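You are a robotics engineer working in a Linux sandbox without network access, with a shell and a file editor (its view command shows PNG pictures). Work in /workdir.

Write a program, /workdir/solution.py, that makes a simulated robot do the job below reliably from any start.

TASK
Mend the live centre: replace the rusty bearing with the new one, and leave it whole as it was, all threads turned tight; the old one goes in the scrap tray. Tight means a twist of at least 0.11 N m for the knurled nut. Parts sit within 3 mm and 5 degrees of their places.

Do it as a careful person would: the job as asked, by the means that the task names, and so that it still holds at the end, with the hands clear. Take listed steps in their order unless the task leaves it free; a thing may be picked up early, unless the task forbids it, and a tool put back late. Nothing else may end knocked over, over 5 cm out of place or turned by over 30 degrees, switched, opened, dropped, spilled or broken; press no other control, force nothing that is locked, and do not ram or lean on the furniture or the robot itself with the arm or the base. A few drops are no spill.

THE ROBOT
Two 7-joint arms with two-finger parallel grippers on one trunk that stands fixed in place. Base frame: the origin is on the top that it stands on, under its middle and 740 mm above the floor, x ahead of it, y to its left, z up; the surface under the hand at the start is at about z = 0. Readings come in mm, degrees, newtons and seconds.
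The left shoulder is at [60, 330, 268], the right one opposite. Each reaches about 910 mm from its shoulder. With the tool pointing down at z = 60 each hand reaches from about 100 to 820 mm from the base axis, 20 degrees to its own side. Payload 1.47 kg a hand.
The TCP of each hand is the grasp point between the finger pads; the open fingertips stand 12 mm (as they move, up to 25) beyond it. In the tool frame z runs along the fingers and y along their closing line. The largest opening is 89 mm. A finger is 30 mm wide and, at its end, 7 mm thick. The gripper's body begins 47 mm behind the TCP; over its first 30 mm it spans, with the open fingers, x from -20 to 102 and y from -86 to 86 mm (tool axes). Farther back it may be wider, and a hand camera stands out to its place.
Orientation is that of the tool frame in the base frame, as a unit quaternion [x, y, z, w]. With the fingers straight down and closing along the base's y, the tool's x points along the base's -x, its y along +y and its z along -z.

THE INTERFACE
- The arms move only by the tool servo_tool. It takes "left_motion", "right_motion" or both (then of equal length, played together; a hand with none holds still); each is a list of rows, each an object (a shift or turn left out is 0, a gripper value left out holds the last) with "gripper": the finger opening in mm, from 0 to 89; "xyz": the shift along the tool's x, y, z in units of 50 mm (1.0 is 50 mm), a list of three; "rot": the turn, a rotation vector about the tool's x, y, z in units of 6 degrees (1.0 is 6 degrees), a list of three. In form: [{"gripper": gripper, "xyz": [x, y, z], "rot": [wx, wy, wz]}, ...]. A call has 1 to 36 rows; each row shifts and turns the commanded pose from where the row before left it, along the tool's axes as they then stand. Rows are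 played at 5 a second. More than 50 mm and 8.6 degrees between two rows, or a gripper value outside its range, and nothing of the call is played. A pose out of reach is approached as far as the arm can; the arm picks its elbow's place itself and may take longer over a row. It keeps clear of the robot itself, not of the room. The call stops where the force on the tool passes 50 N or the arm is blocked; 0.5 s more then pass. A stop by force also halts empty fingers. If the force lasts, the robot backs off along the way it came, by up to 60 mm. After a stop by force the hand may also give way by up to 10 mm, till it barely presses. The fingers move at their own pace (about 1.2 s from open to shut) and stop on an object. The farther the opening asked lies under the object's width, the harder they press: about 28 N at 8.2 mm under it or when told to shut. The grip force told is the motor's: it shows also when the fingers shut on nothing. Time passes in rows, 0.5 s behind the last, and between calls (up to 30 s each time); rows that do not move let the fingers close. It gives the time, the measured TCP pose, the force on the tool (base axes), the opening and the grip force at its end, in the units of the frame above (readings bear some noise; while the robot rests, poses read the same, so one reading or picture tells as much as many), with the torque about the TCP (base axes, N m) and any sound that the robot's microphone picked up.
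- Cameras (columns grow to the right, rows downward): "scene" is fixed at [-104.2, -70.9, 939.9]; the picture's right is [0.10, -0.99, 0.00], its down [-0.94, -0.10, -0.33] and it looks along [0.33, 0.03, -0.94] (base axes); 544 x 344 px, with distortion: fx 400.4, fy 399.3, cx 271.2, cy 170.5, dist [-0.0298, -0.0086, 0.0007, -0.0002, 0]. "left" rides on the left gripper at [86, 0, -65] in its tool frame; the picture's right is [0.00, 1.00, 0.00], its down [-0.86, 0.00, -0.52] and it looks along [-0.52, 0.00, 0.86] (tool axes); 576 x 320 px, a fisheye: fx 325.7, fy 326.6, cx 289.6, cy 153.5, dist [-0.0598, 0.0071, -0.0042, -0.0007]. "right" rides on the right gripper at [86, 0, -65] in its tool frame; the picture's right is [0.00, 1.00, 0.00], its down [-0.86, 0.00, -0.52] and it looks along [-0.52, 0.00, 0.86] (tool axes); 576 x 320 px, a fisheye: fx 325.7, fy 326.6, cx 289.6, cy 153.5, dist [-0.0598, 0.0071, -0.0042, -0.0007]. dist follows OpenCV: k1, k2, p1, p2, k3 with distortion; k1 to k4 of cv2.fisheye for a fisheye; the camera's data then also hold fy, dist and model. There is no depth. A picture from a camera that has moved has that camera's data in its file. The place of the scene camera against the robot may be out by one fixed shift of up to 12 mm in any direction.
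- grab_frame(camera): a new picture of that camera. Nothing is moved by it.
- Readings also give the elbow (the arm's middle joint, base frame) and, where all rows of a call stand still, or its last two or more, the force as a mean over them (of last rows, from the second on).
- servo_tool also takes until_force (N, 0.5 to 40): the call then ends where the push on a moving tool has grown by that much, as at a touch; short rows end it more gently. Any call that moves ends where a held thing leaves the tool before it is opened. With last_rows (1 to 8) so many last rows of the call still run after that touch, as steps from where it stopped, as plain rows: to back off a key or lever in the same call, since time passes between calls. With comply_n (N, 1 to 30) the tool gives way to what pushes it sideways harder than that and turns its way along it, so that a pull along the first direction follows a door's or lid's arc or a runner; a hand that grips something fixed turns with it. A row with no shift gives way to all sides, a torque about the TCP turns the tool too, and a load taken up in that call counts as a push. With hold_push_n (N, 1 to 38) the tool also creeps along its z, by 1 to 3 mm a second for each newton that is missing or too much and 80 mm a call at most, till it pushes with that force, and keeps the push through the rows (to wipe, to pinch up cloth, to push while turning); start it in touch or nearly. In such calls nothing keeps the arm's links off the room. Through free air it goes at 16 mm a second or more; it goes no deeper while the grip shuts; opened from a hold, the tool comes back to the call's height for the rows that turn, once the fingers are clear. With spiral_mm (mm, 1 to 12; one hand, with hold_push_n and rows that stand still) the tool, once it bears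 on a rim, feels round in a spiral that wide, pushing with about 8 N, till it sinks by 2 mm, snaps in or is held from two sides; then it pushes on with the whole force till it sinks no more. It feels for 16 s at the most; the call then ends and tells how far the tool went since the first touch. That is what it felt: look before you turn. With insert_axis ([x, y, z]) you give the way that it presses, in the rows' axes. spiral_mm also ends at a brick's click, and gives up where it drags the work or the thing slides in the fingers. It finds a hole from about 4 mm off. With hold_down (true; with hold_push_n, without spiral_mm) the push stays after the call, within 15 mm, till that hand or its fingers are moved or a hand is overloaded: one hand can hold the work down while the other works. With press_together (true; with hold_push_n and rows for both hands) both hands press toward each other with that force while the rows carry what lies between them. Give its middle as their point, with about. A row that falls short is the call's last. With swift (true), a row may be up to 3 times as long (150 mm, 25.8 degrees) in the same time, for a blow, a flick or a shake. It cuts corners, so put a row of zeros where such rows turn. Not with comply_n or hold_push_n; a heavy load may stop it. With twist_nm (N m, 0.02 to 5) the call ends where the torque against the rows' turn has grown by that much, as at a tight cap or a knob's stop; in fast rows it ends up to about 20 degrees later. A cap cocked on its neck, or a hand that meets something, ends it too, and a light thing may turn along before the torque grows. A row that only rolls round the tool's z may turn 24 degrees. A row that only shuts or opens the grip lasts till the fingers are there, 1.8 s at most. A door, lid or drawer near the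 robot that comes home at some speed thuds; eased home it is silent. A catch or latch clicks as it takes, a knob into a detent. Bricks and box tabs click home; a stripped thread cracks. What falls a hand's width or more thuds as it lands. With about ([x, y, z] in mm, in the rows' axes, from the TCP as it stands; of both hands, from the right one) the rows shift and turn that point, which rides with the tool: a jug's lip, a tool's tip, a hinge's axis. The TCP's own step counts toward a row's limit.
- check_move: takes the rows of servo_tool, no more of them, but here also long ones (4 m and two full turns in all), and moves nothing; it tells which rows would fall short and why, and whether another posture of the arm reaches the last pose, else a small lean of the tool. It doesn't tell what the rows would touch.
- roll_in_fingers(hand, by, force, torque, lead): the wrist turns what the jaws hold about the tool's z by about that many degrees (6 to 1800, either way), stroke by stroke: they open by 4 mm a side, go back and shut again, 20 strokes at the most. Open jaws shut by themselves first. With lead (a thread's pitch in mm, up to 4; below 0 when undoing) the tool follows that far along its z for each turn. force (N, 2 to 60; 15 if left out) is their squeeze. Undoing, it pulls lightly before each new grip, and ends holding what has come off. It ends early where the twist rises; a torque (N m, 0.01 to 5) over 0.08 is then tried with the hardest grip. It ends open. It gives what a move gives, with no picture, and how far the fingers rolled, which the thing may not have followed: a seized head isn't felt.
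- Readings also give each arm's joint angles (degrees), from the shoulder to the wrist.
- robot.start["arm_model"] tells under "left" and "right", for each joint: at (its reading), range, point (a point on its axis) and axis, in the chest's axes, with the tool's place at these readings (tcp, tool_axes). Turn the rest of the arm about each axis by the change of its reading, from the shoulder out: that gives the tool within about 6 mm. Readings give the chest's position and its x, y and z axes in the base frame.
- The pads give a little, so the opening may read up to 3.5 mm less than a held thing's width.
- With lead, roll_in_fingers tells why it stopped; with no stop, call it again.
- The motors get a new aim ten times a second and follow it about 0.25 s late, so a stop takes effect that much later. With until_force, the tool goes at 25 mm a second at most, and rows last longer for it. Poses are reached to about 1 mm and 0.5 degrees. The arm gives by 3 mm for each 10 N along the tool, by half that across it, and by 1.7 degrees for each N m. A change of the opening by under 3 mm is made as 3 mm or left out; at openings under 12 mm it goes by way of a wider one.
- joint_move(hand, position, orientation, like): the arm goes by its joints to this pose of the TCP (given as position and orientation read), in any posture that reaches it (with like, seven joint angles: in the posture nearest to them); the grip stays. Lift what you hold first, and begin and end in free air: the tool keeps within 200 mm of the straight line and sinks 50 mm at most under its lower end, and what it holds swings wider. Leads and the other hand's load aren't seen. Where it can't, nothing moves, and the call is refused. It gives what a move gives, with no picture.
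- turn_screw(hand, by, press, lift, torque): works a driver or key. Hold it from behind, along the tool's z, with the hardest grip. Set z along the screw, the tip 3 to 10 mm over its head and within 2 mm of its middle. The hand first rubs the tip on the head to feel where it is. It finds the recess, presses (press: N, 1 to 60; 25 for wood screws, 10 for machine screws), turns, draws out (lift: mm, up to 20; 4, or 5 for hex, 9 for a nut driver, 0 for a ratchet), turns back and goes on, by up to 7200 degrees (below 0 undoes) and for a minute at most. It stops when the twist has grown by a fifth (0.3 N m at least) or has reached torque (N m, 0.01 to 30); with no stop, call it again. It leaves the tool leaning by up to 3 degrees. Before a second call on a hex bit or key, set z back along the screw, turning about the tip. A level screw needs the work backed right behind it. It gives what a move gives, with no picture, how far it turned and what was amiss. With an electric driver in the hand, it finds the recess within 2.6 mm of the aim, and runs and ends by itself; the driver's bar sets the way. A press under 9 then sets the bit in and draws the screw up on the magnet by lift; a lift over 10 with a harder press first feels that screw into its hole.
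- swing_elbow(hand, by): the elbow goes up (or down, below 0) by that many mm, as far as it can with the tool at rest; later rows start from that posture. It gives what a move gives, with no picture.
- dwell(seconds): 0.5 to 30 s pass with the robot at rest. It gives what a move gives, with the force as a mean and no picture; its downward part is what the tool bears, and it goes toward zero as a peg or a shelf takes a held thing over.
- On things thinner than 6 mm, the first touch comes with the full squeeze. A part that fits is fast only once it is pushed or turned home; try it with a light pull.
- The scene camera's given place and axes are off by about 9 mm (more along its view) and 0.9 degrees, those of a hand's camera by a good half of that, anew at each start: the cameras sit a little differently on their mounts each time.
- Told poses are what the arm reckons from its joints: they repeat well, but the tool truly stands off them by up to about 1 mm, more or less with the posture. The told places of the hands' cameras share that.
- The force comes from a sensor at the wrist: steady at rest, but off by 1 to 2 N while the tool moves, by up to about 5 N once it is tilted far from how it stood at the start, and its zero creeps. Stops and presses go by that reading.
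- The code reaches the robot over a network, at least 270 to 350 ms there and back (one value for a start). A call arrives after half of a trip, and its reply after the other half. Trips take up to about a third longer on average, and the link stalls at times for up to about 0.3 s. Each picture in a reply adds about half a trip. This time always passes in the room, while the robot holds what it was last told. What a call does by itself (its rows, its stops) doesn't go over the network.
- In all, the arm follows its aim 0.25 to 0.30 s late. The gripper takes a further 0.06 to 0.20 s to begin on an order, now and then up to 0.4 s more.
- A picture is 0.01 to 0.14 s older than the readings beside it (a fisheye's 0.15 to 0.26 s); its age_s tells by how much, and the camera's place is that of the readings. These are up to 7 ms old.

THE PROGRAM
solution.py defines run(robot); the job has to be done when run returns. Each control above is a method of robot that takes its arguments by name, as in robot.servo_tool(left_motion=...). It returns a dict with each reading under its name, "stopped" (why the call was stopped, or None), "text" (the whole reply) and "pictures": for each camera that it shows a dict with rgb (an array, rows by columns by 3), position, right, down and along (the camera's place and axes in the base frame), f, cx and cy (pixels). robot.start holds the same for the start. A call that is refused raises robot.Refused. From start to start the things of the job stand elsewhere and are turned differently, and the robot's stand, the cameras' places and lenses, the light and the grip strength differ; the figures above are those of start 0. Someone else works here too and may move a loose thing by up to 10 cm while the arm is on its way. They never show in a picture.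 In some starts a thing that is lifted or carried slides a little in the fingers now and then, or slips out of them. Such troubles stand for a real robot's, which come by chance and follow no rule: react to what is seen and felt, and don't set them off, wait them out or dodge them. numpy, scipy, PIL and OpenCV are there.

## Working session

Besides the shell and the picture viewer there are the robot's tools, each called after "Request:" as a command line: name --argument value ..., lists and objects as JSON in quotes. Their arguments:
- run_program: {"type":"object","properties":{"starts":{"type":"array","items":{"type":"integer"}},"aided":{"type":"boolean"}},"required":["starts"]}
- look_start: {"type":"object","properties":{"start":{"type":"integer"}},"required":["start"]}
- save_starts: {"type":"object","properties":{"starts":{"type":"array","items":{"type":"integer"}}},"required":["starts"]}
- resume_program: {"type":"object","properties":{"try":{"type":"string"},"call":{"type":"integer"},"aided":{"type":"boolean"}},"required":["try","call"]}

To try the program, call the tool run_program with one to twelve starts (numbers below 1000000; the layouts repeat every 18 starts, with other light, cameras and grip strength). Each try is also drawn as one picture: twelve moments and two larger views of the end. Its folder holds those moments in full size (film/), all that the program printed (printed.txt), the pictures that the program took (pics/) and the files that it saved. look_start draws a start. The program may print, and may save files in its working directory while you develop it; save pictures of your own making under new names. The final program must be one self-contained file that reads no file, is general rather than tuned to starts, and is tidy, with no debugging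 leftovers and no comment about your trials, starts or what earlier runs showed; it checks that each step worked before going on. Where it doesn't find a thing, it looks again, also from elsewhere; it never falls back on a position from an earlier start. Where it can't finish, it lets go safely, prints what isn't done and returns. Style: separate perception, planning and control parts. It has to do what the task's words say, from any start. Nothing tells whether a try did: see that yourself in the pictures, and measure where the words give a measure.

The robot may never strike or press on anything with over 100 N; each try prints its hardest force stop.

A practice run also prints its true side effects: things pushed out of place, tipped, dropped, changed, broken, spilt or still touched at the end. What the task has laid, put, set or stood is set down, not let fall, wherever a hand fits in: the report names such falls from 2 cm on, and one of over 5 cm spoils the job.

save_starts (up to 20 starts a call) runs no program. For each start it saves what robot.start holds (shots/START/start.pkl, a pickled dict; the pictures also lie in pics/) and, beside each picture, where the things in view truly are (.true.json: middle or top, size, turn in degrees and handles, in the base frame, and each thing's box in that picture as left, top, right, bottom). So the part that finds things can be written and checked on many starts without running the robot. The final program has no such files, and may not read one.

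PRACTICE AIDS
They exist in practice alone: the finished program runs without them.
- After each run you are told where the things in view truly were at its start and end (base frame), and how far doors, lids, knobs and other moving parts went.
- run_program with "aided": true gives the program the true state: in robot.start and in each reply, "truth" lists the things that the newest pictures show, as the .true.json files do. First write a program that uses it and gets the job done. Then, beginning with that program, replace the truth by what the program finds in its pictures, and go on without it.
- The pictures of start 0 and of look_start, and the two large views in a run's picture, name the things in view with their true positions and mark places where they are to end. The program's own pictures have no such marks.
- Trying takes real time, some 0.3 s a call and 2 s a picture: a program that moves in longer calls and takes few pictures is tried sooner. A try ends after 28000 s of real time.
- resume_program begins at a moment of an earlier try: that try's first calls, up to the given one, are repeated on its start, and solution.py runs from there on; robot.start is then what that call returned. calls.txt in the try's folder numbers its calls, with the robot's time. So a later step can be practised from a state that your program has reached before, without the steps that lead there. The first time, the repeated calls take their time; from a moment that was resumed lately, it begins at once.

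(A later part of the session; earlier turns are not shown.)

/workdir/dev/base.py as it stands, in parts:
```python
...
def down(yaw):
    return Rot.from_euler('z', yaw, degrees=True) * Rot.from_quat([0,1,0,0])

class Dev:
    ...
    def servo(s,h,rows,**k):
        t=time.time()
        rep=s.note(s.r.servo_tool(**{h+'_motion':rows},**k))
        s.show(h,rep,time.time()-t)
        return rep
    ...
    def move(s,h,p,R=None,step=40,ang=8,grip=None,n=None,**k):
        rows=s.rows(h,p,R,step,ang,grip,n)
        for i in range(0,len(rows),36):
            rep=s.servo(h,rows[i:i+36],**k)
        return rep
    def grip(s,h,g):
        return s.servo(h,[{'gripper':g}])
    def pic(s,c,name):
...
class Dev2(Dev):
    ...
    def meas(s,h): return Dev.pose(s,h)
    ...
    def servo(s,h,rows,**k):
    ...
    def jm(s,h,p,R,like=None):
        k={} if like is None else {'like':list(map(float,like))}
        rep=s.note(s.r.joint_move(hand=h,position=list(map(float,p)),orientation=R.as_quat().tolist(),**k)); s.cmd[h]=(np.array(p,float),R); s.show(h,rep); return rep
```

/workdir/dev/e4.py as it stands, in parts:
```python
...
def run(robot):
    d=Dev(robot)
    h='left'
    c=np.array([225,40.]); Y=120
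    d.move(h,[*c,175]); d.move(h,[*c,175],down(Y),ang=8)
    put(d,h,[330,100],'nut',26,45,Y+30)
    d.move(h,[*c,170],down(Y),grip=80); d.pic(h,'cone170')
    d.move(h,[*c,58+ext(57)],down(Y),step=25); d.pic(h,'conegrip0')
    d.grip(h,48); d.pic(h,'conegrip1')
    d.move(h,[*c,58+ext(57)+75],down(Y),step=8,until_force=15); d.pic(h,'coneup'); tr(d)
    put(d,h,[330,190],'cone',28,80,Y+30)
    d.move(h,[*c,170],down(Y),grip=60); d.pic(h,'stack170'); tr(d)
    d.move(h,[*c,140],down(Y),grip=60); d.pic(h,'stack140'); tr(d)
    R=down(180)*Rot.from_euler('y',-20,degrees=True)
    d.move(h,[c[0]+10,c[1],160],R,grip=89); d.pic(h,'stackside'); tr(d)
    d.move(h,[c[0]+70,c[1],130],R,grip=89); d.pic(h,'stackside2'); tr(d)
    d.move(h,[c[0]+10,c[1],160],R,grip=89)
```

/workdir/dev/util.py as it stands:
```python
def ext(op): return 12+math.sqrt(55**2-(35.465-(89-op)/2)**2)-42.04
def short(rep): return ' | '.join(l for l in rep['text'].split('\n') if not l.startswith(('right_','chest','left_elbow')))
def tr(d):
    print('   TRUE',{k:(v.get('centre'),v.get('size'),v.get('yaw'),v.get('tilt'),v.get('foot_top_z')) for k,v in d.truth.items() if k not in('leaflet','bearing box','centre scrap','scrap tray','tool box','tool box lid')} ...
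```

Request:
resume_program --try "005_start18" --call 73 --aided true

```text
start 18: the program ran to its end; ended at 277 s after 83 calls; force stops 0; side effects: centre cone is still touched; centre nut is still touched; picture: runs/010_start18/film.png
truly, at the start (base frame, mm): new bearing middle [349.0, -7.0, 6.0], turned -149.0 degrees; steel cone middle [225.0, 40.0, 74.0], turned -90.0 degrees; knurled nut middle [225.0, 40.0, 107.0], turned -90.0 degrees; centre scrap top [155.0, -136.0, 4.0], turned -71.0 degrees; leaflet middle [534.0, -14.0, 133.0], turned -90.0 degrees; scrap tray middle [155.0, -136.0, 14.0], turned -71.0 degrees; bearing box middle [580.0, -290.0, 11.0], turned -104.0 degrees
truly, at the end (base frame, mm): new bearing middle [349.0, -7.0, 6.0], turned -149.0 degrees; steel cone middle [225.0, 40.0, 74.0], turned -132.0 degrees; knurled nut middle [225.0, 40.0, 111.0], turned -118.0 degrees; centre scrap top [155.0, -136.0, 4.0], turned -71.0 degrees; scrap tray middle [155.0, -136.0, 14.0], turned -71.0 degrees; leaflet middle [534.0, -14.0, 133.0], turned -90.0 degrees
03, -0.03, 0.02] op 26.8 27.9  
t=246.6 [224.5, 40.3, 122.8] [  0.   -0.2 175.3] F [0.0, 0.1, 0.1] T [0.04, 0.0, 0.13] op 26.8 28.1  
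t=248.1 [224.5, 40.3, 122.8] [  0.   -0.2 172.1] F [0.2, 0.5, 0.0] T [-0.07, 0.01, 0.13] op 26.8 28.1  
t=249.5 [224.5, 40.4, 122.7] [  0.   -0.2 168.7] F [0.1, 0.2, -0.5] T [-0.02, 0.0, 0.01] op 26.8 27.8  
t=251.0 [224.5, 40.4, 122.7] [  0.   -0.2 166.1] F [-0.1, 0.4, -0.3] T [-0.05, 0.01, 0.03] op 26.8 27.7  
t=252.5 [224.6, 40.4, 122.7] [  0.   -0.2 163. ] F [0.1, 0.3, -0.6] T [-0.04, 0.0, 0.01] op 26.8 27.5  
t=254.0 [224.6, 40.4, 122.7] [  0.   -0.2 160.1] F [0.0, 0.3, -0.2] T [-0.04, -0.02, 0.02] op 26.8 28.1  
t=255.5 [224.7, 40.5, 122.5] [  0.   -0.2 157. ] F [0.2, 0.4, 0.0] T [-0.04, 0.02, 0.02] op 26.8 27.5  
t=257.0 [224.7, 40.5, 122.5] [  0.1  -0.2 154.2] F [0.1, 0.3, -0.2] T [-0.03, 0.0, 0.02] op 26.8 28.1  
t=258.5 [224.7, 40.5, 122.5] [  0.1  -0.2 151.2] F [0.1, 0.5, -0.3] T [-0.06, 0.0, 0.02] op 26.8 28.4  
t=259.9 [224.7, 40.6, 122.5] [  0.1  -0.2 148.3] F [0.0, 0.4, -0.1] T [-0.06, -0.02, 0.16] op 26.8 28.6  
t=261.4 [224.7, 40.6, 122.5] [  0.   -0.1 145.3] F [0.2, 0.2, -0.2] T [-0.04, 0.03, 0.18] op 26.8 28.2  
t=262.8 [224.8, 40.6, 122.5] [  0.   -0.1 142.2] F [0.0, 0.3, -0.1] T [-0.05, -0.01, 0.16] op 26.8 28.3  
t=264.4 [224.8, 40.6, 122.5] [ -0.2  -0.2 139.3] F [0.7, 2.9, 0.7] T [-0.07, -0.06, 0.19] op 26.8 28.1  
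t=265.9 [224.8, 40.6, 122.5] [ -0.2  -0.2 136.4] F [0.8, 2.8, 0.3] T [-0.05, -0.03, 0.21] op 26.8 27.6  
t=267.4 [224.8, 40.6, 122.5] [ -0.2  -0.2 133.3] F [1.0, 3.0, 0.5] T [-0.07, -0.02, 0.21] op 26.8 27.7  
t=268.8 [224.8, 40.7, 122.5] [ -0.2  -0.2 130.2] F [1.1, 2.8, 0.4] T [-0.05, 0.01, 0.2] op 26.8 28.2  
t=270.4 [224.9, 40.7, 122.5] [ -0.1  -0.2 127.3] F [1.0, 2.9, 0.6] T [-0.07, 0.01, 0.21] op 26.8 28.2  
t=271.8 [224.9, 40.7, 122.5] [ -0.1  -0.2 124.5] F [1.1, 3.1, 0.5] T [-0.06, -0.01, 0.2] op 26.8 27.9  
t=273.3 [224.9, 40.7, 122.5] [ -0.1  -0.2 121.4] F [1.2, 3.1, 0.7] T [-0.06, -0.01, 0.2] op 26.8 27.7  
t=274.8 [224.9, 40.7, 122.5] [ -0.1  -0.2 118.5] F [1.5, 3.4, 0.7] T [-0.09, 0.01, 0.19] op 26.8 27.8  
t=276.2 [225.0, 40.8, 122.5] [  0.   -0.3 115.3] F [1.4, 3.1, 0.1] T [0.0, -0.03, 0.18] op 26.8 27.9  
pic nut_tight 1.1
   TRUE {'new bearing': ([349.0, -7.0, 6.0], [32.0, 32.0, 12.0], -149.0, 0, [0.0, 12.0]), 'steel cone': ([225.0, 40.0, 74.0], [57.0, 57.0, 47.0], -132.0, 0, [51.0, 98.0]), 'knurled nut': ([225.0, 40.0, 111.0], [27.0, 27.0, 16.0], -118.0, 0, [103.0, 119.0])}
```

```bash
cd /workdir; sed "s/(left hand)//; s/the commanded pose/cp/; s/'new bearing[^)]*), //; s/the force on the tool changed by as much as was asked/F/" runs/010_start18/printed.txt | cut -c1-175 | head -90 | grep -v "op 35\|^pic"
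```

```text
t=137.6 [225.2, 40.4, 160.5] [   0.     0.  -143.6] F [0.1, 0.0, -1.0] T [-0.01, 0.01, 0.01] op 26.4 26.5  
t=138.7 [225.1, 40.5, 160.2] [   0.     0.  -143.6] F [-0.1, -0.2, -0.8] T [0.02, -0.02, 0.01] op 26.4 26.9  
   TRUE {'steel cone': ([225.0, 40.0, 74.0], [57.0, 57.0, 47.0], -90.0, 0, [51.0, 98.0]), 'knurled nut': ([224.0, 40.0, 142.0], [27.0, 27.0, 16.0], 54.0, 0, [134.0, 151.0])}
off [0, 0]
t=140.3 [224.6, 39.6, 143.5] [   0.     0.  -143.6] F [0.2, 0.0, -0.7] T [0.0, 0.04, 0.01] op 26.4 26.8  
t=143.2 [225.2, 40.1, 135.9] [  -0.1    0.  -143.6] F [0.9, 1.0, 0.5] T [0.01, 0.0, 0.01] op 26.4 27.1 stopped in row 10 : F; cp now lies on the row's line, as far along as th
off [1.5, 0]
t=144.3 [225.9, 40.0, 143.1] [   0.     0.  -143.6] F [0.4, 0.2, -0.9] T [-0.04, 0.07, 0.01] op 26.4 26.8  
t=147.2 [225.9, 40.8, 133.9] [  -0.1    0.  -143.6] F [-0.1, 0.1, 0.2] T [0.03, 0.08, 0.0] op 26.4 27.2 stopped in row 10 : F; cp now lies on the row's line, as far along as t
off [0, -1.5]
t=148.5 [224.6, 39.0, 143.5] [   0.     0.  -143.6] F [0.2, 0.2, -0.8] T [-0.04, 0.04, 0.0] op 26.4 27.2  
t=150.9 [224.9, 38.9, 137.3] [  -0.1    0.  -143.6] F [0.1, 1.0, -0.4] T [-0.04, -0.03, 0.01] op 26.4 26.8 stopped in row 8 : F; cp now lies on the row's line, as far along as
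off [-2.5, 0]
t=152.0 [222.4, 40.1, 143.3] [   0.     0.  -143.6] F [-0.3, 0.1, -0.7] T [-0.03, -0.03, 0.0] op 26.4 26.8  
t=154.5 [222.4, 40.1, 137.8] [   0.     0.  -143.6] F [-0.3, 0.2, 0.3] T [-0.01, 0.01, 0.0] op 26.4 26.4 stopped in row 8 : F; cp now lies on the row's line, as far along as t
off [0, 0]
t=155.6 [224.7, 40.3, 142.6] [   0.     0.  -143.6] F [0.1, 0.4, -1.3] T [-0.07, 0.01, 0.0] op 26.4 26.4  
t=158.3 [225.6, 40.4, 135.6] [  -0.1    0.  -143.6] F [0.8, 1.0, -1.0] T [-0.03, -0.01, 0.02] op 26.4 27.0 stopped in row 9 : F; cp now lies on the row's line, as far along as
   TRUE {'steel cone': ([225.0, 40.0, 74.0], [57.0, 57.0, 47.0], -90.0, 0, [51.0, 98.0]), 'knurled nut': ([225.0, 40.0, 117.0], [27.0, 27.0, 16.0], 54.0, 0, [109.0, 125.0])}
t=159.9 [225.6, 40.5, 134.0] [  -0.1    0.  -143.6] F [1.3, 1.2, -1.7] T [-0.01, 0.01, 0.01] op 26.4 26.6  
stroke 0
t=161.3 [225.6, 40.3, 133.9] [  -0.1    0.1 -167.7] F [3.9, 2.4, -1.0] T [-0.01, -0.02, 0.03] op 26.4 27.0  
t=162.6 [225.6, 40.1, 133.8] [ -0.    0.3 168.1] F [3.4, -0.5, -1.8] T [-0.03, 0.05, 0.02] op 26.4 26.5  
t=163.9 [225.5, 40.0, 133.7] [  0.    0.4 144.3] F [3.1, -0.7, -1.9] T [-0.03, 0.0, 0.03] op 26.4 27.2  
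t=165.2 [225.4, 39.8, 133.7] [ -0.    0.3 119.9] F [2.8, -0.9, -2.0] T [-0.01, 0.0, 0.03] op 26.4 26.4  
t=166.4 [225.2, 39.7, 133.5] [ 0.1  0.2 95.9] F [0.1, 0.2, -0.3] T [-0.01, 0.01, 0.03] op 26.4 26.8  
t=167.7 [225.0, 39.6, 133.4] [-0.1 -0.1 72. ] F [0.2, -0.1, -0.1] T [0.02, 0.05, 0.02] op 26.4 27.2  
t=169.0 [224.9, 39.8, 133.5] [ 0.  0. 48.] F [-0.3, 0.3, -0.3] T [-0.03, -0.03, 0.01] op 26.4 26.6  
t=170.3 [224.8, 40.0, 133.4] [ 0.   0.  23.8] F [0.1, 0.6, -0.4] T [-0.06, 0.03, 0.01] op 26.4 26.5  
t=172.0 [224.8, 40.0, 133.4] [ 0.   0.  23.9] F [0.0, 0.6, -0.4] T [-0.04, 0.01, -0.01] op 26.4 27.5 stopped in row 4 : F; cp now lies on the row's line, as far along as the t
t=173.0 [224.8, 40.0, 133.4] [ 0.   0.  23.9] F [0.2, 0.3, 0.0] T [-0.04, 0.03, 0.0] op 26.4 26.8  
t=174.5 [224.8, 40.0, 133.4] [ 0.   0.  23.9] F [0.2, 0.2, -0.2] T [-0.03, 0.03, 0.01] op 34.8 0.2  
t=176.4 [225.1, 39.8, 134.0] [  0.1  -0.1 120. ] F [0.0, 0.0, -0.3] T [0.0, 0.0, 0.0] op 34.8 0.0  
t=178.3 [225.1, 40.0, 133.3] [   0.1   -0.1 -143.6] F [0.0, 0.2, 0.0] T [-0.04, 0.01, 0.01] op 34.8 0.0  
t=179.8 [225.2, 40.2, 133.2] [   0.1   -0.1 -143.9] F [0.5, -0.2, 0.0] T [-0.04, 0.02, 0.02] op 27.2 27.7  
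stroke 1
t=183.9 [225.4, 40.2, 132.2] [ 0.1 -0.1 23.7] F [-0.4, 0.9, 2.3] T [0.0, 0.02, 0.04] op 27.2 27.9  
t=185.7 [225.4, 40.2, 132.2] [ 0.1 -0.1 23.9] F [0.4, 0.1, -0.4] T [-0.05, 0.04, -0.01] op 27.2 27.9 stopped in row 3 : F; cp now lies on the row's line, as far along as the t
t=186.8 [225.4, 40.2, 132.2] [ 0.1 -0.1 23.9] F [-0.1, -0.1, -0.2] T [-0.02, -0.02, -0.02] op 27.2 28.0  
t=193.6 [225.3, 40.2, 132.4] [  -0.1    0.  -143.8] F [0.0, 0.3, -0.1] T [-0.03, 0.01, 0.02] op 26.8 27.9  
stroke 2
t=197.7 [225.2, 40.0, 131.8] [ 0.1 -0.1 23.8] F [-0.3, 0.9, 2.9] T [0.03, 0.04, 0.03] op 26.8 28.3  
t=204.5 [225.0, 39.8, 131.3] [  -0.1   -0.1 -143.9] F [-0.2, 0.5, -0.1] T [-0.02, 0.04, -0.01] op 26.8 28.1  
stroke 3
t=208.6 [225.3, 40.2, 130.2] [-0.  -0.1 23.7] F [-0.2, 2.0, 2.7] T [-0.03, 0.01, 0.04] op 26.4 27.7  
t=210.1 [225.3, 40.0, 129.6] [-0.  -0.1 24.2] F [0.0, 0.1, -0.1] T [-0.02, -0.01, 0.01] op 34.8 0.0  
t=212.0 [224.9, 40.1, 129.0] [  0.1  -0.1 120.1] F [0.0, 0.3, -0.3] T [-0.05, 0.0, 0.01] op 34.8 0.0  
t=213.9 [225.1, 39.9, 128.6] [   0.1   -0.1 -143.9] F [0.1, 0.1, -0.2] T [-0.01, 0.02, 0.01] op 34.8 0.1  
t=215.4 [225.4, 40.1, 128.6] [   0.1   -0.1 -144.3] F [0.1, 0.3, 0.3] T [0.0, 0.05, 0.02] op 27.2 28.1  
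stroke 4
t=219.9 [225.5, 40.3, 127.7] [ 0.1 -0.  23.8] F [0.1, 1.7, 2.5] T [-0.02, 0.04, 0.03] op 27.2 28.1  
t=226.9 [224.8, 40.1, 125.5] [  -0.1    0.  -144.1] F [-0.5, 1.1, 0.0] T [-0.02, 0.05, 0.02] op 26.4 27.6  
stroke 5
t=231.3 [225.6, 40.3, 124.8] [ 0.   0.  23.8] F [0.8, 4.1, 3.0] T [-0.03, 0.0, 0.04] op 26.4 28.1  
t=238.3 [224.7, 39.9, 122.7] [   0.1   -0.1 -144. ] F [-1.0, 1.2, 2.1] T [0.04, 0.02, 0.01] op 26.8 27.7  
stroke 6
t=240.1 [224.5, 40.2, 122.7] [  -0.    -0.2 -173.1] F [0.4, 0.3, 0.1] T [-0.04, 0.03, -0.01] op 26.8 28.3 stopped in row 3 : the torque grew by the amount asked; cp is now the
   TRUE {'steel cone': ([225.0, 40.0, 74.0], [57.0, 57.0, 47.0], -92.0, 0, [51.0, 98.0]), 'knurled nut': ([225.0, 40.0, 111.0], [27.0, 27.0, 16.0], -48.0, 0, [103.0, 119.0])}
t=242.1 [224.5, 40.2, 122.7] [  -0.    -0.2 -176.1] F [0.1, 0.5, 0.1] T [-0.06, 0.01, 0.01] op 26.8 27.9  
t=243.6 [224.5, 40.2, 122.7] [  -0.    -0.2 -179. ] F [0.0, 0.1, -0.2] T [-0.02, 0.01, 0.03] op 26.8 27.7  
t=245.1 [224.5, 40.3, 122.7] [  0.   -0.2 178.1] F [-0.1, 0.3, -0.4] T [-0.03, -0.03, 0.02] op 26.8 27.9  
t=246.6 [224.5, 40.3, 122.8] [  0.   -0.2 175.3] F [0.0, 0.1, 0.1] T [0.04, 0.0, 0.13] op 26.8 28.1  
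t=248.1 [224.5, 40.3, 122.8] [  0.   -0.2 172.1] F [0.2, 0.5, 0.0] T [-0.07, 0.01, 0.13] op 26.8 28.1  
t=249.5 [224.5, 40.4, 122.7] [  0.   -0.2 168.7] F [0.1, 0.2, -0.5] T [-0.02, 0.0, 0.01] op 26.8 27.8  
t=251.0 [224.5, 40.4, 122.7] [  0.   -0.2 166.1] F [-0.1, 0.4, -0.3] T [-0.05, 0.01, 0.03] op 26.8 27.7  
t=252.5 [224.6, 40.4, 122.7] [  0.   -0.2 163. ] F [0.1, 0.3, -0.6] T [-0.04, 0.0, 0.01] op 26.8 27.5  
t=254.0 [224.6, 40.4, 122.7] [  0.   -0.2 160.1] F [0.0, 0.3, -0.2] T [-0.04, -0.02, 0.02] op 26.8 28.1  
t=255.5 [224.7, 40.5, 122.5] [  0.   -0.2 157. ] F [0.2, 0.4, 0.0] T [-0.04, 0.02, 0.02] op 26.8 27.5  
t=257.0 [224.7, 40.5, 122.5] [  0.1  -0.2 154.2] F [0.1, 0.3, -0.2] T [-0.03, 0.0, 0.02] op 26.8 28.1  
t=258.5 [224.7, 40.5, 122.5] [  0.1  -0.2 151.2] F [0.1, 0.5, -0.3] T [-0.06, 0.0, 0.02] op 26.8 28.4  
t=259.9 [224.7, 40.6, 122.5] [  0.1  -0.2 148.3] F [0.0, 0.4, -0.1] T [-0.06, -0.02, 0.16] op 26.8 28.6  
t=261.4 [224.7, 40.6, 122.5] [  0.   -0.1 145.3] F [0.2, 0.2, -0.2] T [-0.04, 0.03, 0.18] op 26.8 28.2  
t=262.8 [224.8, 40.6, 122.5] [  0.   -0.1 142.2] F [0.0, 0.3, -0.1] T [-0.05, -0.01, 0.16] op 26.8 28.3  
t=264.4 [224.8, 40.6, 122.5] [ -0.2  -0.2 139.3] F [0.7, 2.9, 0.7] T [-0.07, -0.06, 0.19] op 26.8 28.1  
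t=265.9 [224.8, 40.6, 122.5] [ -0.2  -0.2 136.4] F [0.8, 2.8, 0.3] T [-0.05, -0.03, 0.21] op 26.8 27.6  
```

```bash
cd /workdir; cat > dev/e9.py <<'EOF'
def run(robot):
    d=Dev2(robot); d.sl=40
    h='left'
    c=np.array([225.5,40.]); Y=120
    d.move(h,[*c,160])
    d.jm(h,[*c,160],down(Y+96))
    d.move(h,[*c,143])
    d.move(h,[*c,128],step=1,until_force=3)
    z=d.meas(h)[0][2]-1
    d.move(h,[*c,z])
    for k in range(17):
        print('stroke',k)
        rep=d.servo(h,[{'rot':[0,0,2],'xyz':[0,0,1.5*12/360/50]}]*16,twist_nm=.08)
        if rep['stopped']: break
        z=max(126,z-.8)
        d.grip(h,35)
        d.move(h,[*c,z],down(Y),ang=20)
        d.cmd[h]=(d.meas(h)[0],d.cmd[h][1])
        d.move(h,[*c,z],down(Y+96),ang=20) 
        d.grip(h,14)
    d.pic(h,'nut_snug'); tr(d)
    d.grip(h,35)
    d.move(h,[*c,126],down(Y+70),ang=8) 
    d.grip(h,14)
    for j in range(30): d.servo(h,[{'rot':[0,0,.5 if j<20 else 2]},{},{}])
    d.pic(h,'nut_tight'); tr(d)
    d.grip(h,35)
    d.move(h,[*c,126],down(Y),ang=8) 
    d.grip(h,14)
    for j in range(12): d.servo(h,[{'rot':[0,0,-.7]},{},{}])
    d.pic(h,'nut_loose'); tr(d)
EOF
cat dev/base.py dev/kin.py dev/util.py dev/e9.py > solution.py
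```

```text
(no output)
```

Request:
resume_program --try "005_start18" --call 73 --aided true

```text
start 18: the program ran to its end; ended at 347 s after 112 calls; force stops 0; side effects: centre nut is still touched; picture: runs/011_start18/film.png
truly, at the start (base frame, mm): new bearing middle [349.0, -7.0, 6.0], turned -149.0 degrees; steel cone middle [225.0, 40.0, 74.0], turned -90.0 degrees; knurled nut middle [225.0, 40.0, 107.0], turned -90.0 degrees; centre scrap top [155.0, -136.0, 4.0], turned -71.0 degrees; leaflet middle [534.0, -14.0, 133.0], turned -90.0 degrees; scrap tray middle [155.0, -136.0, 14.0], turned -71.0 degrees; bearing box middle [580.0, -290.0, 11.0], turned -104.0 degrees
truly, at the end (base frame, mm): new bearing middle [349.0, -7.0, 6.0], turned -149.0 degrees; steel cone middle [225.0, 40.0, 74.0], turned -90.0 degrees; knurled nut middle [225.0, 40.0, 107.0], turned 96.0 degrees; centre scrap top [155.0, -136.0, 4.0], turned -71.0 degrees; scrap tray middle [155.0, -136.0, 14.0], turned -71.0 degrees; leaflet middle [534.0, -14.0, 133.0], turned -90.0 degrees
 [-0.1  0.2 46.7] F [-0.6, 0.5, -0.4] T [-0.05, -0.02, 0.24] op 27.2 27.5  
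t=317.4 [225.0, 40.1, 125.6] [-0.   0.3 34.1] F [-2.3, 1.9, 0.7] T [-0.06, 0.05, 0.04] op 26.4 28.2  
t=318.9 [225.3, 40.3, 125.6] [ 0.   0.2 22.5] F [-2.0, -1.0, -0.6] T [-0.05, 0.01, 0.22] op 26.8 27.9  
t=320.4 [225.6, 40.2, 125.6] [-0.1  0.2 10.3] F [-0.6, 0.0, 0.0] T [-0.07, 0.01, 0.09] op 26.8 28.3  
pic nut_tight 0.7
   TRUE {'new bearing': ([349.0, -7.0, 6.0], [32.0, 32.0, 12.0], -149.0, 0, [0.0, 12.0]), 'steel cone': ([225.0, 40.0, 74.0], [57.0, 57.0, 47.0], -90.0, 0, [51.0, 98.0]), 'knurled nut': ([225.0, 40.0, 107.0], [27.0, 27.0, 16.0], 47.0, 0, [99.0, 115.0])}
t=323.0 [225.5, 40.1, 125.5] [ 0.1 -0.  10.3] F [0.1, 0.2, -0.3] T [-0.03, 0.03, 0.01] op 35.2 0.0  
t=326.6 [225.6, 39.9, 125.4] [  0.2  -0.1 120.3] F [-0.1, 0.5, -0.2] T [-0.07, -0.01, 0.02] op 35.2 0.0  
t=328.4 [225.5, 39.8, 125.4] [  0.3  -0.1 120.3] F [-0.5, 0.0, 0.0] T [-0.05, 0.01, 0.02] op 26.4 27.2  
t=329.9 [225.5, 39.8, 125.5] [  0.3  -0.1 124.5] F [0.4, 0.2, 0.0] T [-0.01, 0.02, -0.17] op 26.4 28.2  
t=331.4 [225.5, 39.8, 125.5] [  0.2  -0.1 128.3] F [0.3, 0.6, 0.0] T [-0.07, 0.03, -0.12] op 26.4 27.8  
t=332.8 [225.6, 39.8, 125.5] [  0.3  -0.1 132.7] F [0.2, 0.6, -0.1] T [-0.05, 0.01, -0.1] op 26.4 27.7  
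t=334.3 [225.6, 39.9, 125.5] [  0.3  -0.1 137. ] F [0.0, 0.4, -0.3] T [-0.05, 0.0, -0.09] op 26.4 28.4  
t=335.8 [225.6, 39.9, 125.5] [  0.3  -0.1 141. ] F [-0.1, 0.4, -0.3] T [-0.03, -0.01, -0.05] op 26.4 27.8  
t=337.3 [225.6, 39.9, 125.5] [  0.1  -0.1 145.4] F [-0.2, 0.1, -0.4] T [0.0, -0.03, -0.01] op 26.4 27.6  
t=338.8 [225.6, 39.9, 125.6] [  0.2   0.1 149.7] F [-0.2, 0.2, -0.2] T [-0.02, -0.02, 0.03] op 26.4 28.2  
t=340.3 [225.6, 40.0, 125.6] [  0.2   0.1 153.9] F [0.1, 0.3, -0.4] T [-0.03, 0.0, 0.02] op 26.4 28.0  
t=341.8 [225.6, 40.0, 125.6] [  0.2   0.  158.1] F [0.1, 0.3, -0.3] T [-0.02, 0.01, 0.01] op 26.4 28.3  
t=343.3 [225.6, 40.0, 125.6] [  0.2   0.  162.4] F [-0.1, 0.1, -0.1] T [0.0, 0.0, 0.0] op 26.4 28.2  
t=344.8 [225.6, 40.0, 125.6] [  0.2   0.  166.4] F [-0.1, 0.1, -0.2] T [0.01, 0.0, 0.01] op 26.4 28.0  
t=346.4 [225.6, 40.0, 125.7] [  0.2   0.  170.6] F [0.0, 0.4, -0.2] T [-0.05, 0.0, 0.02] op 26.4 27.9  
pic nut_loose 0.6
   TRUE {'new bearing': ([349.0, -7.0, 6.0], [32.0, 32.0, 12.0], -149.0, 0, [0.0, 12.0]), 'steel cone': ([225.0, 40.0, 74.0], [57.0, 57.0, 47.0], -90.0, 0, [51.0, 98.0]), 'knurled nut': ([225.0, 40.0, 107.0], [27.0, 27.0, 16.0], 96.0, 0, [99.0, 115.0])}
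```

```bash
cd /workdir; awk '/stroke 1[12]/{f=1} f' runs/011_start18/printed.txt | sed "s/'new bearing[^)]*), //;s/'steel cone[^)]*), //" | awk '/^t=/{gsub(/[\[\],]/," "); print $1,$4,"yaw",$7,"Fz",$11,"Tz",$15,"op",$17,$19,$20,$21;next}{print}' | head -44
```

```text
stroke 11
t=270.7 126.1 yaw 176.4 Fz -0.1 Tz -0.09 op 26.8 stopped in row
pic nut_snug 0.8
   TRUE {'knurled nut': ([225.0, 40.0, 107.0], [27.0, 27.0, 16.0], 66.0, 0, [99.0, 115.0])}
t=272.8 126.0 yaw 176.4 Fz -0.4 Tz 0.01 op 34.8   
t=274.0 125.8 yaw -169.4 Fz -0.2 Tz 0.01 op 34.8   
t=275.5 125.9 yaw -169.4 Fz -0.3 Tz 0.02 op 27.2   
t=277.0 125.9 yaw -172.4 Fz -0.3 Tz 0.13 op 27.2   
t=278.5 125.8 yaw -175.3 Fz -0.3 Tz 0.12 op 27.2   
t=280.0 125.8 yaw -178.3 Fz -0.2 Tz 0.18 op 27.2   
t=281.5 125.8 yaw 178.6 Fz -0.1 Tz 0.17 op 27.2   
t=282.9 125.8 yaw 175.6 Fz -0.3 Tz 0.2 op 27.2   
t=284.5 125.8 yaw 172.7 Fz 0.2 Tz 0.21 op 27.2   
t=286.0 125.8 yaw 169.6 Fz -0.3 Tz 0.27 op 27.2   
t=287.5 125.8 yaw 166.8 Fz -0.2 Tz 0.24 op 27.2   
t=289.0 125.8 yaw 163.7 Fz 0.0 Tz 0.16 op 27.2   
t=290.5 125.8 yaw 160.7 Fz -0.1 Tz 0.14 op 26.8   
t=292.0 125.7 yaw 157.5 Fz -0.2 Tz 0.11 op 26.8   
t=293.4 125.8 yaw 154.3 Fz 0.0 Tz 0.05 op 26.4   
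t=294.9 125.8 yaw 151.9 Fz -0.4 Tz 0.26 op 26.4   
t=296.4 125.8 yaw 149.1 Fz -0.2 Tz 0.38 op 26.4   
t=297.9 125.7 yaw 146. Fz -0.2 Tz 0.34 op 26.8   
t=299.4 125.7 yaw 142.7 Fz 0.0 Tz 0.31 op 26.8   
t=300.9 125.7 yaw 139.9 Fz -0.3 Tz 0.29 op 27.2   
t=302.4 125.7 yaw 136.7 Fz -0.2 Tz 0.24 op 27.2   
t=303.8 125.7 yaw 133.3 Fz 0.0 Tz 0.18 op 27.2   
t=305.4 125.9 yaw 130.6 Fz 0.0 Tz 0.15 op 26.8   
t=306.9 125.9 yaw 119.1 Fz -0.1 Tz 0.37 op 26.4   
t=308.4 125.9 yaw 106.4 Fz -0.2 Tz 0.22 op 27.2   
t=309.8 125.9 yaw 94.4 Fz 0.0 Tz -0.01 op 26.4   
t=311.3 125.6 yaw 82.7 Fz -0.1 Tz 0.27 op 26.8   
t=312.8 125.6 yaw 70.5 Fz 0.1 Tz 0.1 op 26.8   
t=314.3 125.6 yaw 59.1 Fz -0.1 Tz 0.35 op 26.4   
t=315.9 125.6 yaw 46.7 Fz -0.4 Tz 0.24 op 27.2   
t=317.4 125.6 yaw 34.1 Fz 0.7 Tz 0.04 op 26.4   
t=318.9 125.6 yaw 22.5 Fz -0.6 Tz 0.22 op 26.8   
t=320.4 125.6 yaw 10.3 Fz 0.0 Tz 0.09 op 26.8   
pic nut_tight 0.7
   TRUE {'knurled nut': ([225.0, 40.0, 107.0], [27.0, 27.0, 16.0], 47.0, 0, [99.0, 115.0])}
t=323.0 125.5 yaw 10.3 Fz -0.3 Tz 0.01 op 35.2   
t=326.6 125.4 yaw 120.3 Fz -0.2 Tz 0.02 op 35.2   
t=328.4 125.4 yaw 120.3 Fz 0.0 Tz 0.02 op 26.4   
t=329.9 125.5 yaw 124.5 Fz 0.0 Tz -0.17 op 26.4   
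t=331.4 125.5 yaw 128.3 Fz 0.0 Tz -0.12 op 26.4   
```

```bash
cd /workdir; cat > dev/c1.py <<'EOF'
exec(open('dev/base.py').read())
import glob
for f in sorted(glob.glob('runs/007_start18/*.pkl'))[:6]+sorted(glob.glob('runs/003_start0/*.pkl'))[:3]:
    d=pickle.load(open(f,'rb')); p=d['pic']; l=d['last']
    R=Rot.from_quat(l['left_orientation']); t=np.array(l['left_position'])
    print(f[5:],np.round(R.inv().apply(p['position']-t),2),np.round(R.inv().apply(p['along']),4),np.round(R.inv().apply(p['right']),4),p['f'],p['cx'],p['cy'],p['dist'],p['age_s'])
for s in range(8):
    l=pickle.load(open(f'shots/{s}/start.pkl','rb'))
    for h in('left','right'):
        p=l['pictures'][h];R=Rot.from_quat(l[h+'_orientation']); t=np.array(l[h+'_position'])
        print(s,h,np.round(R.inv().apply(p['position']-t),2),np.round(R.inv().apply(p['along']),4),p['f'],p['fy'],p['cx'],p['cy'],p['dist'][0], np.median(p['rgb'][:40].reshape(-1,3),0))
EOF
python3 dev/c1.py; python3 -c "
import cv2,numpy as np
def crop(f,b,s):
    im=cv2.imread(f)[b[1]:b[3],b[0]:b[2]]; im=(255*(im/255.)**.6).astype('u1'); return cv2.resize(im,(480,480),interpolation=cv2.INTER_CUBIC)
r='runs/007_start18/';q='runs/006_start18/';n='runs/009_start18/'
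a=[crop(q+'nut_carry.png',(210,180,350,320),4),crop(n+'new_above.png',(210,170,350,310),4),crop(r+'sealedup.png',(210,160,350,300),4),crop(r+'sleeveup.png',(210,160,350,300),4),
crop(q+'stackside2.png',(180,100,380,300),4),crop(r+'cone_top.png',(180,0,360,180),4),crop(n+'bare.png',(180,10,390,220),4),crop(q+'nut_down.png',(450,0,576,126),4)]
cv2.imwrite('pics/m.png',np.vstack([np.hstack(a[:4]),np.hstack(a[4:])]))"
```

```text
007_start18/bare120.pkl [ 85.78   0.76 -64.04] [-0.5161 -0.0003  0.8566] [0.0003 1.     0.0006] 325.7 289.6 153.5 [-0.0598  0.0071 -0.0042 -0.0007] 0.201
007_start18/bare160.pkl [ 85.62   0.11 -64.46] [-0.5187  0.004   0.855 ] [ 0.0021  1.     -0.0034] 325.7 289.6 153.5 [-0.0598  0.0071 -0.0042 -0.0007] 0.198
007_start18/bareside.pkl [ 86.05  -0.81 -63.67] [-0.5162  0.0015  0.8564] [ 0.0015  1.     -0.0008] 325.7 289.6 153.5 [-0.0598  0.0071 -0.0042 -0.0007] 0.197
007_start18/cone_top.pkl [ 85.57  -0.37 -64.37] [-0.5157  0.0015  0.8568] [-0.0008  1.     -0.0023] 325.7 289.6 153.5 [-0.0598  0.0071 -0.0042 -0.0007] 0.172
007_start18/new_top.pkl [ 85.83  -0.43 -63.63] [-0.5188 -0.0014  0.855 ] [-0.0008  1.      0.0012] 325.7 289.6 153.5 [-0.0598  0.0071 -0.0042 -0.0007] 0.172
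007_start18/nut_top.pkl [ 86.01  -0.56 -65.12] [-0.5119  0.0013  0.8591] [ 0.0008  1.     -0.001 ] 325.7 289.6 153.5 [-0.0598  0.0071 -0.0042 -0.0007] 0.199
003_start0/a109.pkl [ 85.81   0.33 -64.52] [-0.5152 -0.0012  0.8571] [-0.0003  1.      0.0013] 325.7 289.6 153.5 [-0.0598  0.0071 -0.0042 -0.0007] 0.237
003_start0/a109g40.pkl [ 85.72   0.33 -63.81] [-0.5155 -0.0013  0.8569] [0.     1.     0.0016] 325.7 289.6 153.5 [-0.0598  0.0071 -0.0042 -0.0007] 0.24
003_start0/a150.pkl [ 85.56   0.97 -63.96] [-0.5179 -0.0014  0.8554] [-0.0007  1.      0.0011] 325.7 289.6 153.5 [-0.0598  0.0071 -0.0042 -0.0007] 0.22
0 left [ 86.2   0.4 -64. ] [-0.5156  0.0005  0.8568] 325.7 326.6 289.6 153.5 -0.0598 [ 91. 121. 120.]
0 right [ 87.7   -0.23 -65.3 ] [-0.5154  0.0007  0.8569] 325.7 326.6 289.6 153.5 -0.0598 [ 84. 116. 116.]
1 left [ 86.8   0.3 -64.2] [-0.5156  0.0021  0.8568] 325.7 326.6 289.6 153.5 -0.0598 [ 74. 104. 107.]
1 right [ 85.73  -1.1  -65.03] [-0.5168  0.0018  0.8561] 325.7 326.6 289.6 153.5 -0.0598 [ 92. 132. 138.]
2 left [ 86.37  -0.5  -64.17] [-0.5165 -0.0007  0.8563] 325.7 326.6 289.6 153.5 -0.0598 [111. 145. 140.]
2 right [ 85.63   0.51 -64.63] [-0.5182 -0.0012  0.8553] 325.7 326.6 289.6 153.5 -0.0598 [ 92. 125. 131.]
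3 left [ 86.3   0.3 -64.4] [-0.5177  0.0002  0.8555] 325.7 326.6 289.6 153.5 -0.0598 [ 89. 120. 123.]
3 right [ 86.6  -1.  -64.8] [-0.5181 -0.0002  0.8554] 325.7 326.6 289.6 153.5 -0.0598 [ 85. 113. 114.]
4 left [ 86.9   0.  -64.1] [-0.5164  0.0019  0.8563] 325.7 326.6 289.6 153.5 -0.0598 [ 94. 132. 136.]
4 right [ 85.6  -0.7 -64.9] [-0.5169  0.0019  0.8561] 325.7 326.6 289.6 153.5 -0.0598 [ 82. 118. 121.]
5 left [ 86.2   -0.03 -64.1 ] [-0.5171  0.0009  0.8559] 325.7 326.6 289.6 153.5 -0.0598 [ 89. 122. 125.]
5 right [ 87.2   0.3 -65.1] [-0.5175  0.0014  0.8557] 325.7 326.6 289.6 153.5 -0.0598 [ 84. 114. 116.]
6 left [ 85.8    0.37 -63.7 ] [-0.5182 -0.0018  0.8553] 325.7 326.6 289.6 153.5 -0.0598 [ 86. 107. 101.]
6 right [ 87.4    0.94 -65.2 ] [-0.5181 -0.0015  0.8554] 325.7 326.6 289.6 153.5 -0.0598 [104. 138. 135.]
7 left [ 86.47  -0.4  -63.67] [-0.5178 -0.0003  0.8554] 325.7 326.6 289.6 153.5 -0.0598 [ 85. 112. 106.]
7 right [ 85.4  -0.3 -65.1] [-0.5188  0.0006  0.8549] 325.7 326.6 289.6 153.5 -0.0598 [ 95. 125. 115.]
```

View /workdir/pics/m.png

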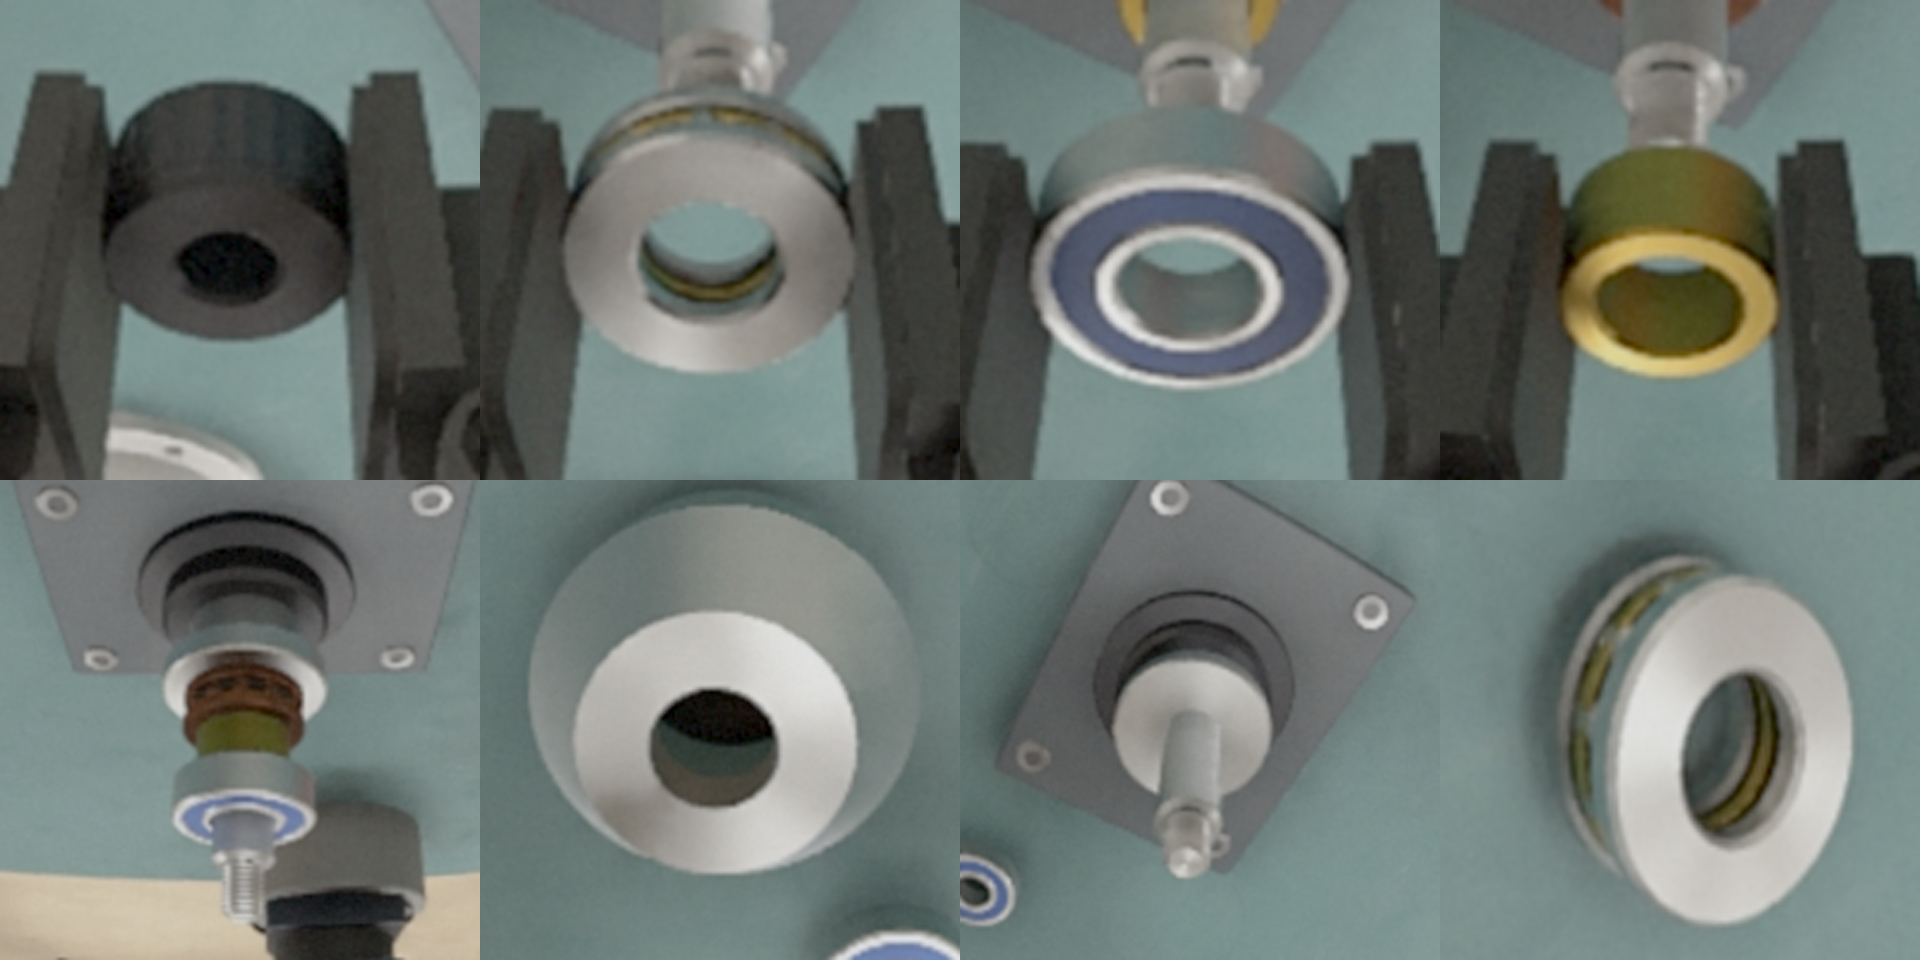

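```bash
cd /workdir; cat > dev/ba1.py <<'EOF'
exec(open('dev/base.py').read())
import glob,sys
from scipy.ndimage import map_coordinates
from scipy.optimize import least_squares
MODE=sys.argv[1]
a=math.radians(31.1)
NR=np.array([[0,1,0],[-math.cos(a),0,-math.sin(a)],[-math.sin(a),0,math.cos(a)]]).T; NT=np.array([86,0,-65.])
class V:
    def __init__(s,f):
        d=pickle.load(open(f+'.pkl','rb')); p=s.pic=d['pic']; l=d['last']; s.name=f
        s.img=cv2.GaussianBlur(np.sqrt(p['rgb'].astype('f4')/255+.01),(0,0),.6)
        if MODE=='A':
            s.R=Rot.from_matrix(np.array([p['right'],p['down'],p['along']]).T).as_matrix(); s.t=np.array(p['position'])
        else:
            R=Rot.from_quat(l['left_orientation']).as_matrix(); s.R=R@NR; s.t=np.array(l['left_position'])+R@NT
    def cam(s,m): return s.R@Rot.from_rotvec(m[3:6],degrees=True).as_matrix(), s.t+s.R@m[:3]
    def proj(s,P,m):
        R,t=s.cam(m); c=(P-t)@R; r=np.hypot(c[...,0],c[...,1]); th=np.arctan2(r,c[...,2]); k=s.pic['dist']; t2=th*th
        d=th*(1+t2*(k[0]+t2*(k[1]+t2*(k[2]+t2*k[3]))))/r*(1+m[6]/100)
        return np.stack([s.pic['f']*d*c[...,0]+s.pic['cx'],s.pic['fy']*d*c[...,1]+s.pic['cy']],-1)
    def search(s,uv,n,rng):
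        o=np.arange(-rng-1,rng+1.01,.5); pts=uv[:,None]+o[None,:,None]*n[:,None]
        g=cv2.remap(s.img,pts[...,0].astype('f4'),pts[...,1].astype('f4'),cv2.INTER_CUBIC)
        e=np.linalg.norm(g[:,2:]-g[:,:-2],axis=-1); o=o[1:-1]
        pk=(e[:,1:-1]>=e[:,2:])&(e[:,1:-1]>e[:,:-2])
        i=np.argmax(pk*e[:,1:-1]*np.exp(-.5*(o[1:-1]/rng*1.5)**2),1)+1; k=np.arange(len(i))
        a,b,c=e[k,i-1],e[k,i],e[k,i+1]
        return o[i]+.5*np.clip((a-c)/(2*(a-2*b+c)-1e-9),-.5,.5), np.clip(b/.04,0,1)*pk[k,i-1]*(b>.012)*(uv[:,0]>4)*(uv[:,0]<571)*(uv[:,1]>4)*(uv[:,1]<315)
r6,r7,r9='runs/006_start18/','runs/007_start18/','runs/009_start18/'
par=dict(mx=0,my=0,mz=0,rx=0,ry=0,rz=0,df=0,sx=225,sy=40,col_r=23,col_z=50,fl_r=34,fl_z=14,se_r=17.5,se_z=87,sb_o=15.7,sb_i=10.3,sb_b=7.8,
 cx=330,cy=190,ct_r=17,ct_z=47,cb_r=8,cc_r=28.5,cc_z=22,nx=349,ny=-7,n_r=16,n_b=8,n_z=12,ex=261,ey=159,e_z=11,ux=329,uy=100,u_r=13,u_b=5.5,u_z=16,lx=400,ly=129,l_r=12,l_b=8.2,l_z=14,bx=41,by=51,b_z=12,b_r=6.5,tip_r=4,tip_z=111)
obs=[]
def add(vs,items):
    for v in vs: obs.append((v,items))
C=lambda x,y,r,z,vis='all':(x,y,r,z,vis)
bolts=[C((lambda p,a=a:p['sx']+a*p['bx']),(lambda p,b=b:p['sy']+b*p['by']),'b_r','b_z') for a in(-1,1) for b in(-1,1)]
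base=[C('sx','sy','col_r','col_z','near'),C('sx','sy','fl_r','fl_z','near')]+bolts
seal=[C('sx','sy',r,'se_z') for r in('se_r','sb_o','sb_i')]
cone=[C('cx','cy','ct_r','ct_z'),C('cx','cy','cb_r','ct_z'),C('cx','cy','cc_r','cc_z','near')]
new=[C('nx','ny','n_r','n_z'),C('nx','ny','n_b','n_z')]
se2=[C('ex','ey',r,'e_z') for r in('se_r','sb_o','sb_i','sb_b')]
nut=[C('ux','uy','u_r','u_z'),C('ux','uy','u_b','u_z')]
sl=[C('lx','ly','l_r','l_z'),C('lx','ly','l_b','l_z')]
add([r6+k for k in('stack170','stack140','stackside','stackside2')],base+seal+cone+nut)
add([r7+k for k in('bare160','bare120','bareside')],base+cone+nut+se2+sl+[C('sx','sy','tip_r','tip_z')])
add([r7+k for k in('new_top','nut_top','cone_top','sealed_top','sleeve_top','sealed_60','sealed_150')],base+cone+nut+new+se2)
add([r7+k for k in('sleeve_60','sleeve_150','rusty_top')],cone+nut+new+sl)
Vs={v:V(v) for v,_ in obs}
keys=list(par); x0=np.array([par[k] for k in keys],float); x=x0.copy()
ang=np.radians(np.arange(0,360,10.)); U=np.c_[np.cos(ang),np.sin(ang),0*ang]; T=np.c_[-np.sin(ang),np.cos(ang),0*ang]
def geo(x,items):
    p=dict(zip(keys,x)); g=lambda k:k(p) if callable(k) else p[k]
    return np.concatenate([np.array([g(a),g(b),g(z)])+g(r)*U for a,b,r,z,_ in items])
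x[:6]=eval(sys.argv[2]) if len(sys.argv)>2 else 0
sig=np.array([5,5,5,1,1,1,.01 if len(sys.argv)<4 else 2]+[.3 if k in('col_z','se_z','ct_z','n_z','e_z','u_z','l_z') else 3 for k in keys[7:]])
for it,rng in enumerate([10,10,8,6,5,4,3,2,2,1.5,1.5]):
    data=[]
    for v,items in obs:
        v=Vs[v]; P=geo(x,items); uv=v.proj(P,x); t=v.proj(P+np.tile(T,(len(items),1))*.1,x)-uv; n=np.c_[t[:,1],-t[:,0]]/np.linalg.norm(t,axis=1)[:,None]
        o,w=v.search(uv,n,rng); cam=v.cam(x)[1]
        near=np.repeat([i[4]=='near' for i in items],36); dd=(cam-P)[:,:2]; w=w*(~near|((np.tile(U[:,:2],(len(items),1))*dd).sum(1)/np.linalg.norm(dd,axis=1)>-.3))
        data.append((v,items,uv+o[:,None]*n,n,w))
    free=np.arange(len(x)) if it>2 else np.arange(6)
    def res(y,full=False):
        xx=x.copy(); xx[free]=y
        r=[w*((v.proj(geo(xx,items),xx)-q)*n).sum(1) for v,items,q,n,w in data]
        return r if full else np.concatenate(r+[(xx-x0)/sig*.3])
    x[free]=least_squares(res,x[free],loss='cauchy',f_scale=max(.4,rng/5),max_nfev=6).x
r=res(x[free],True); print('median abs',np.median(np.abs(np.concatenate([a[d[4]>.9] for a,d in zip(r,data)]))))
print({k:round(float(v),2) for k,v in zip(keys,x)})
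ims=[]
for v,items in obs:
    v=Vs[v]; im=cv2.resize(v.pic['rgb'][:,:,::-1],None,fx=2,fy=2,interpolation=cv2.INTER_CUBIC)
    for u in v.proj(geo(x,items),x): cv2.circle(im,tuple(np.round(u*2+.5).astype(int)),1,(0,0,255),-1)
    ims.append(im)
cv2.imwrite('pics/m.png',np.vstack([np.hstack([ims[1][:,200:1000],ims[3][:,100:900]]),np.hstack([ims[4][:,100:900],ims[9][:,300:1100]])]))
EOF
time python3 dev/ba1.py A "[-3,0,0,0,0,0]"
```

```text
median abs 0.5912202945357603
{'mx': -2.12, 'my': -2.17, 'mz': 1.06, 'rx': -0.62, 'ry': 0.94, 'rz': 1.0, 'df': -0.85, 'sx': 224.55, 'sy': 39.29, 'col_r': 20.93, 'col_z': 49.56, 'fl_r': 36.19, 'fl_z': 16.43, 'se_r': 15.52, 'se_z': 85.86, 'sb_o': 15.45, 'sb_i': 10.92, 'sb_b': 8.52, 'cx': 330.98, 'cy': 187.43, 'ct_r': 17.0, 'ct_z': 48.6, 'cb_r': 7.32, 'cc_r': 27.62, 'cc_z': 29.45, 'nx': 348.74, 'ny': -8.47, 'n_r': 13.8, 'n_b': 9.25, 'n_z': 13.35, 'ex': 261.7, 'ey': 157.71, 'e_z': 11.44, 'ux': 328.46, 'uy': 98.71, 'u_r': 13.07, 'u_b': 4.7, 'u_z': 19.0, 'lx': 399.83, 'ly': 130.55, 'l_r': 11.7, 'l_b': 7.45, 'l_z': 10.69, 'bx': 40.93, 'by': 52.89, 'b_z': 11.41, 'b_r': 5.32, 'tip_r': 5.76, 'tip_z': 116.38}
real	0m6.507s
user	0m10.643s
sys	0m0.363s
```

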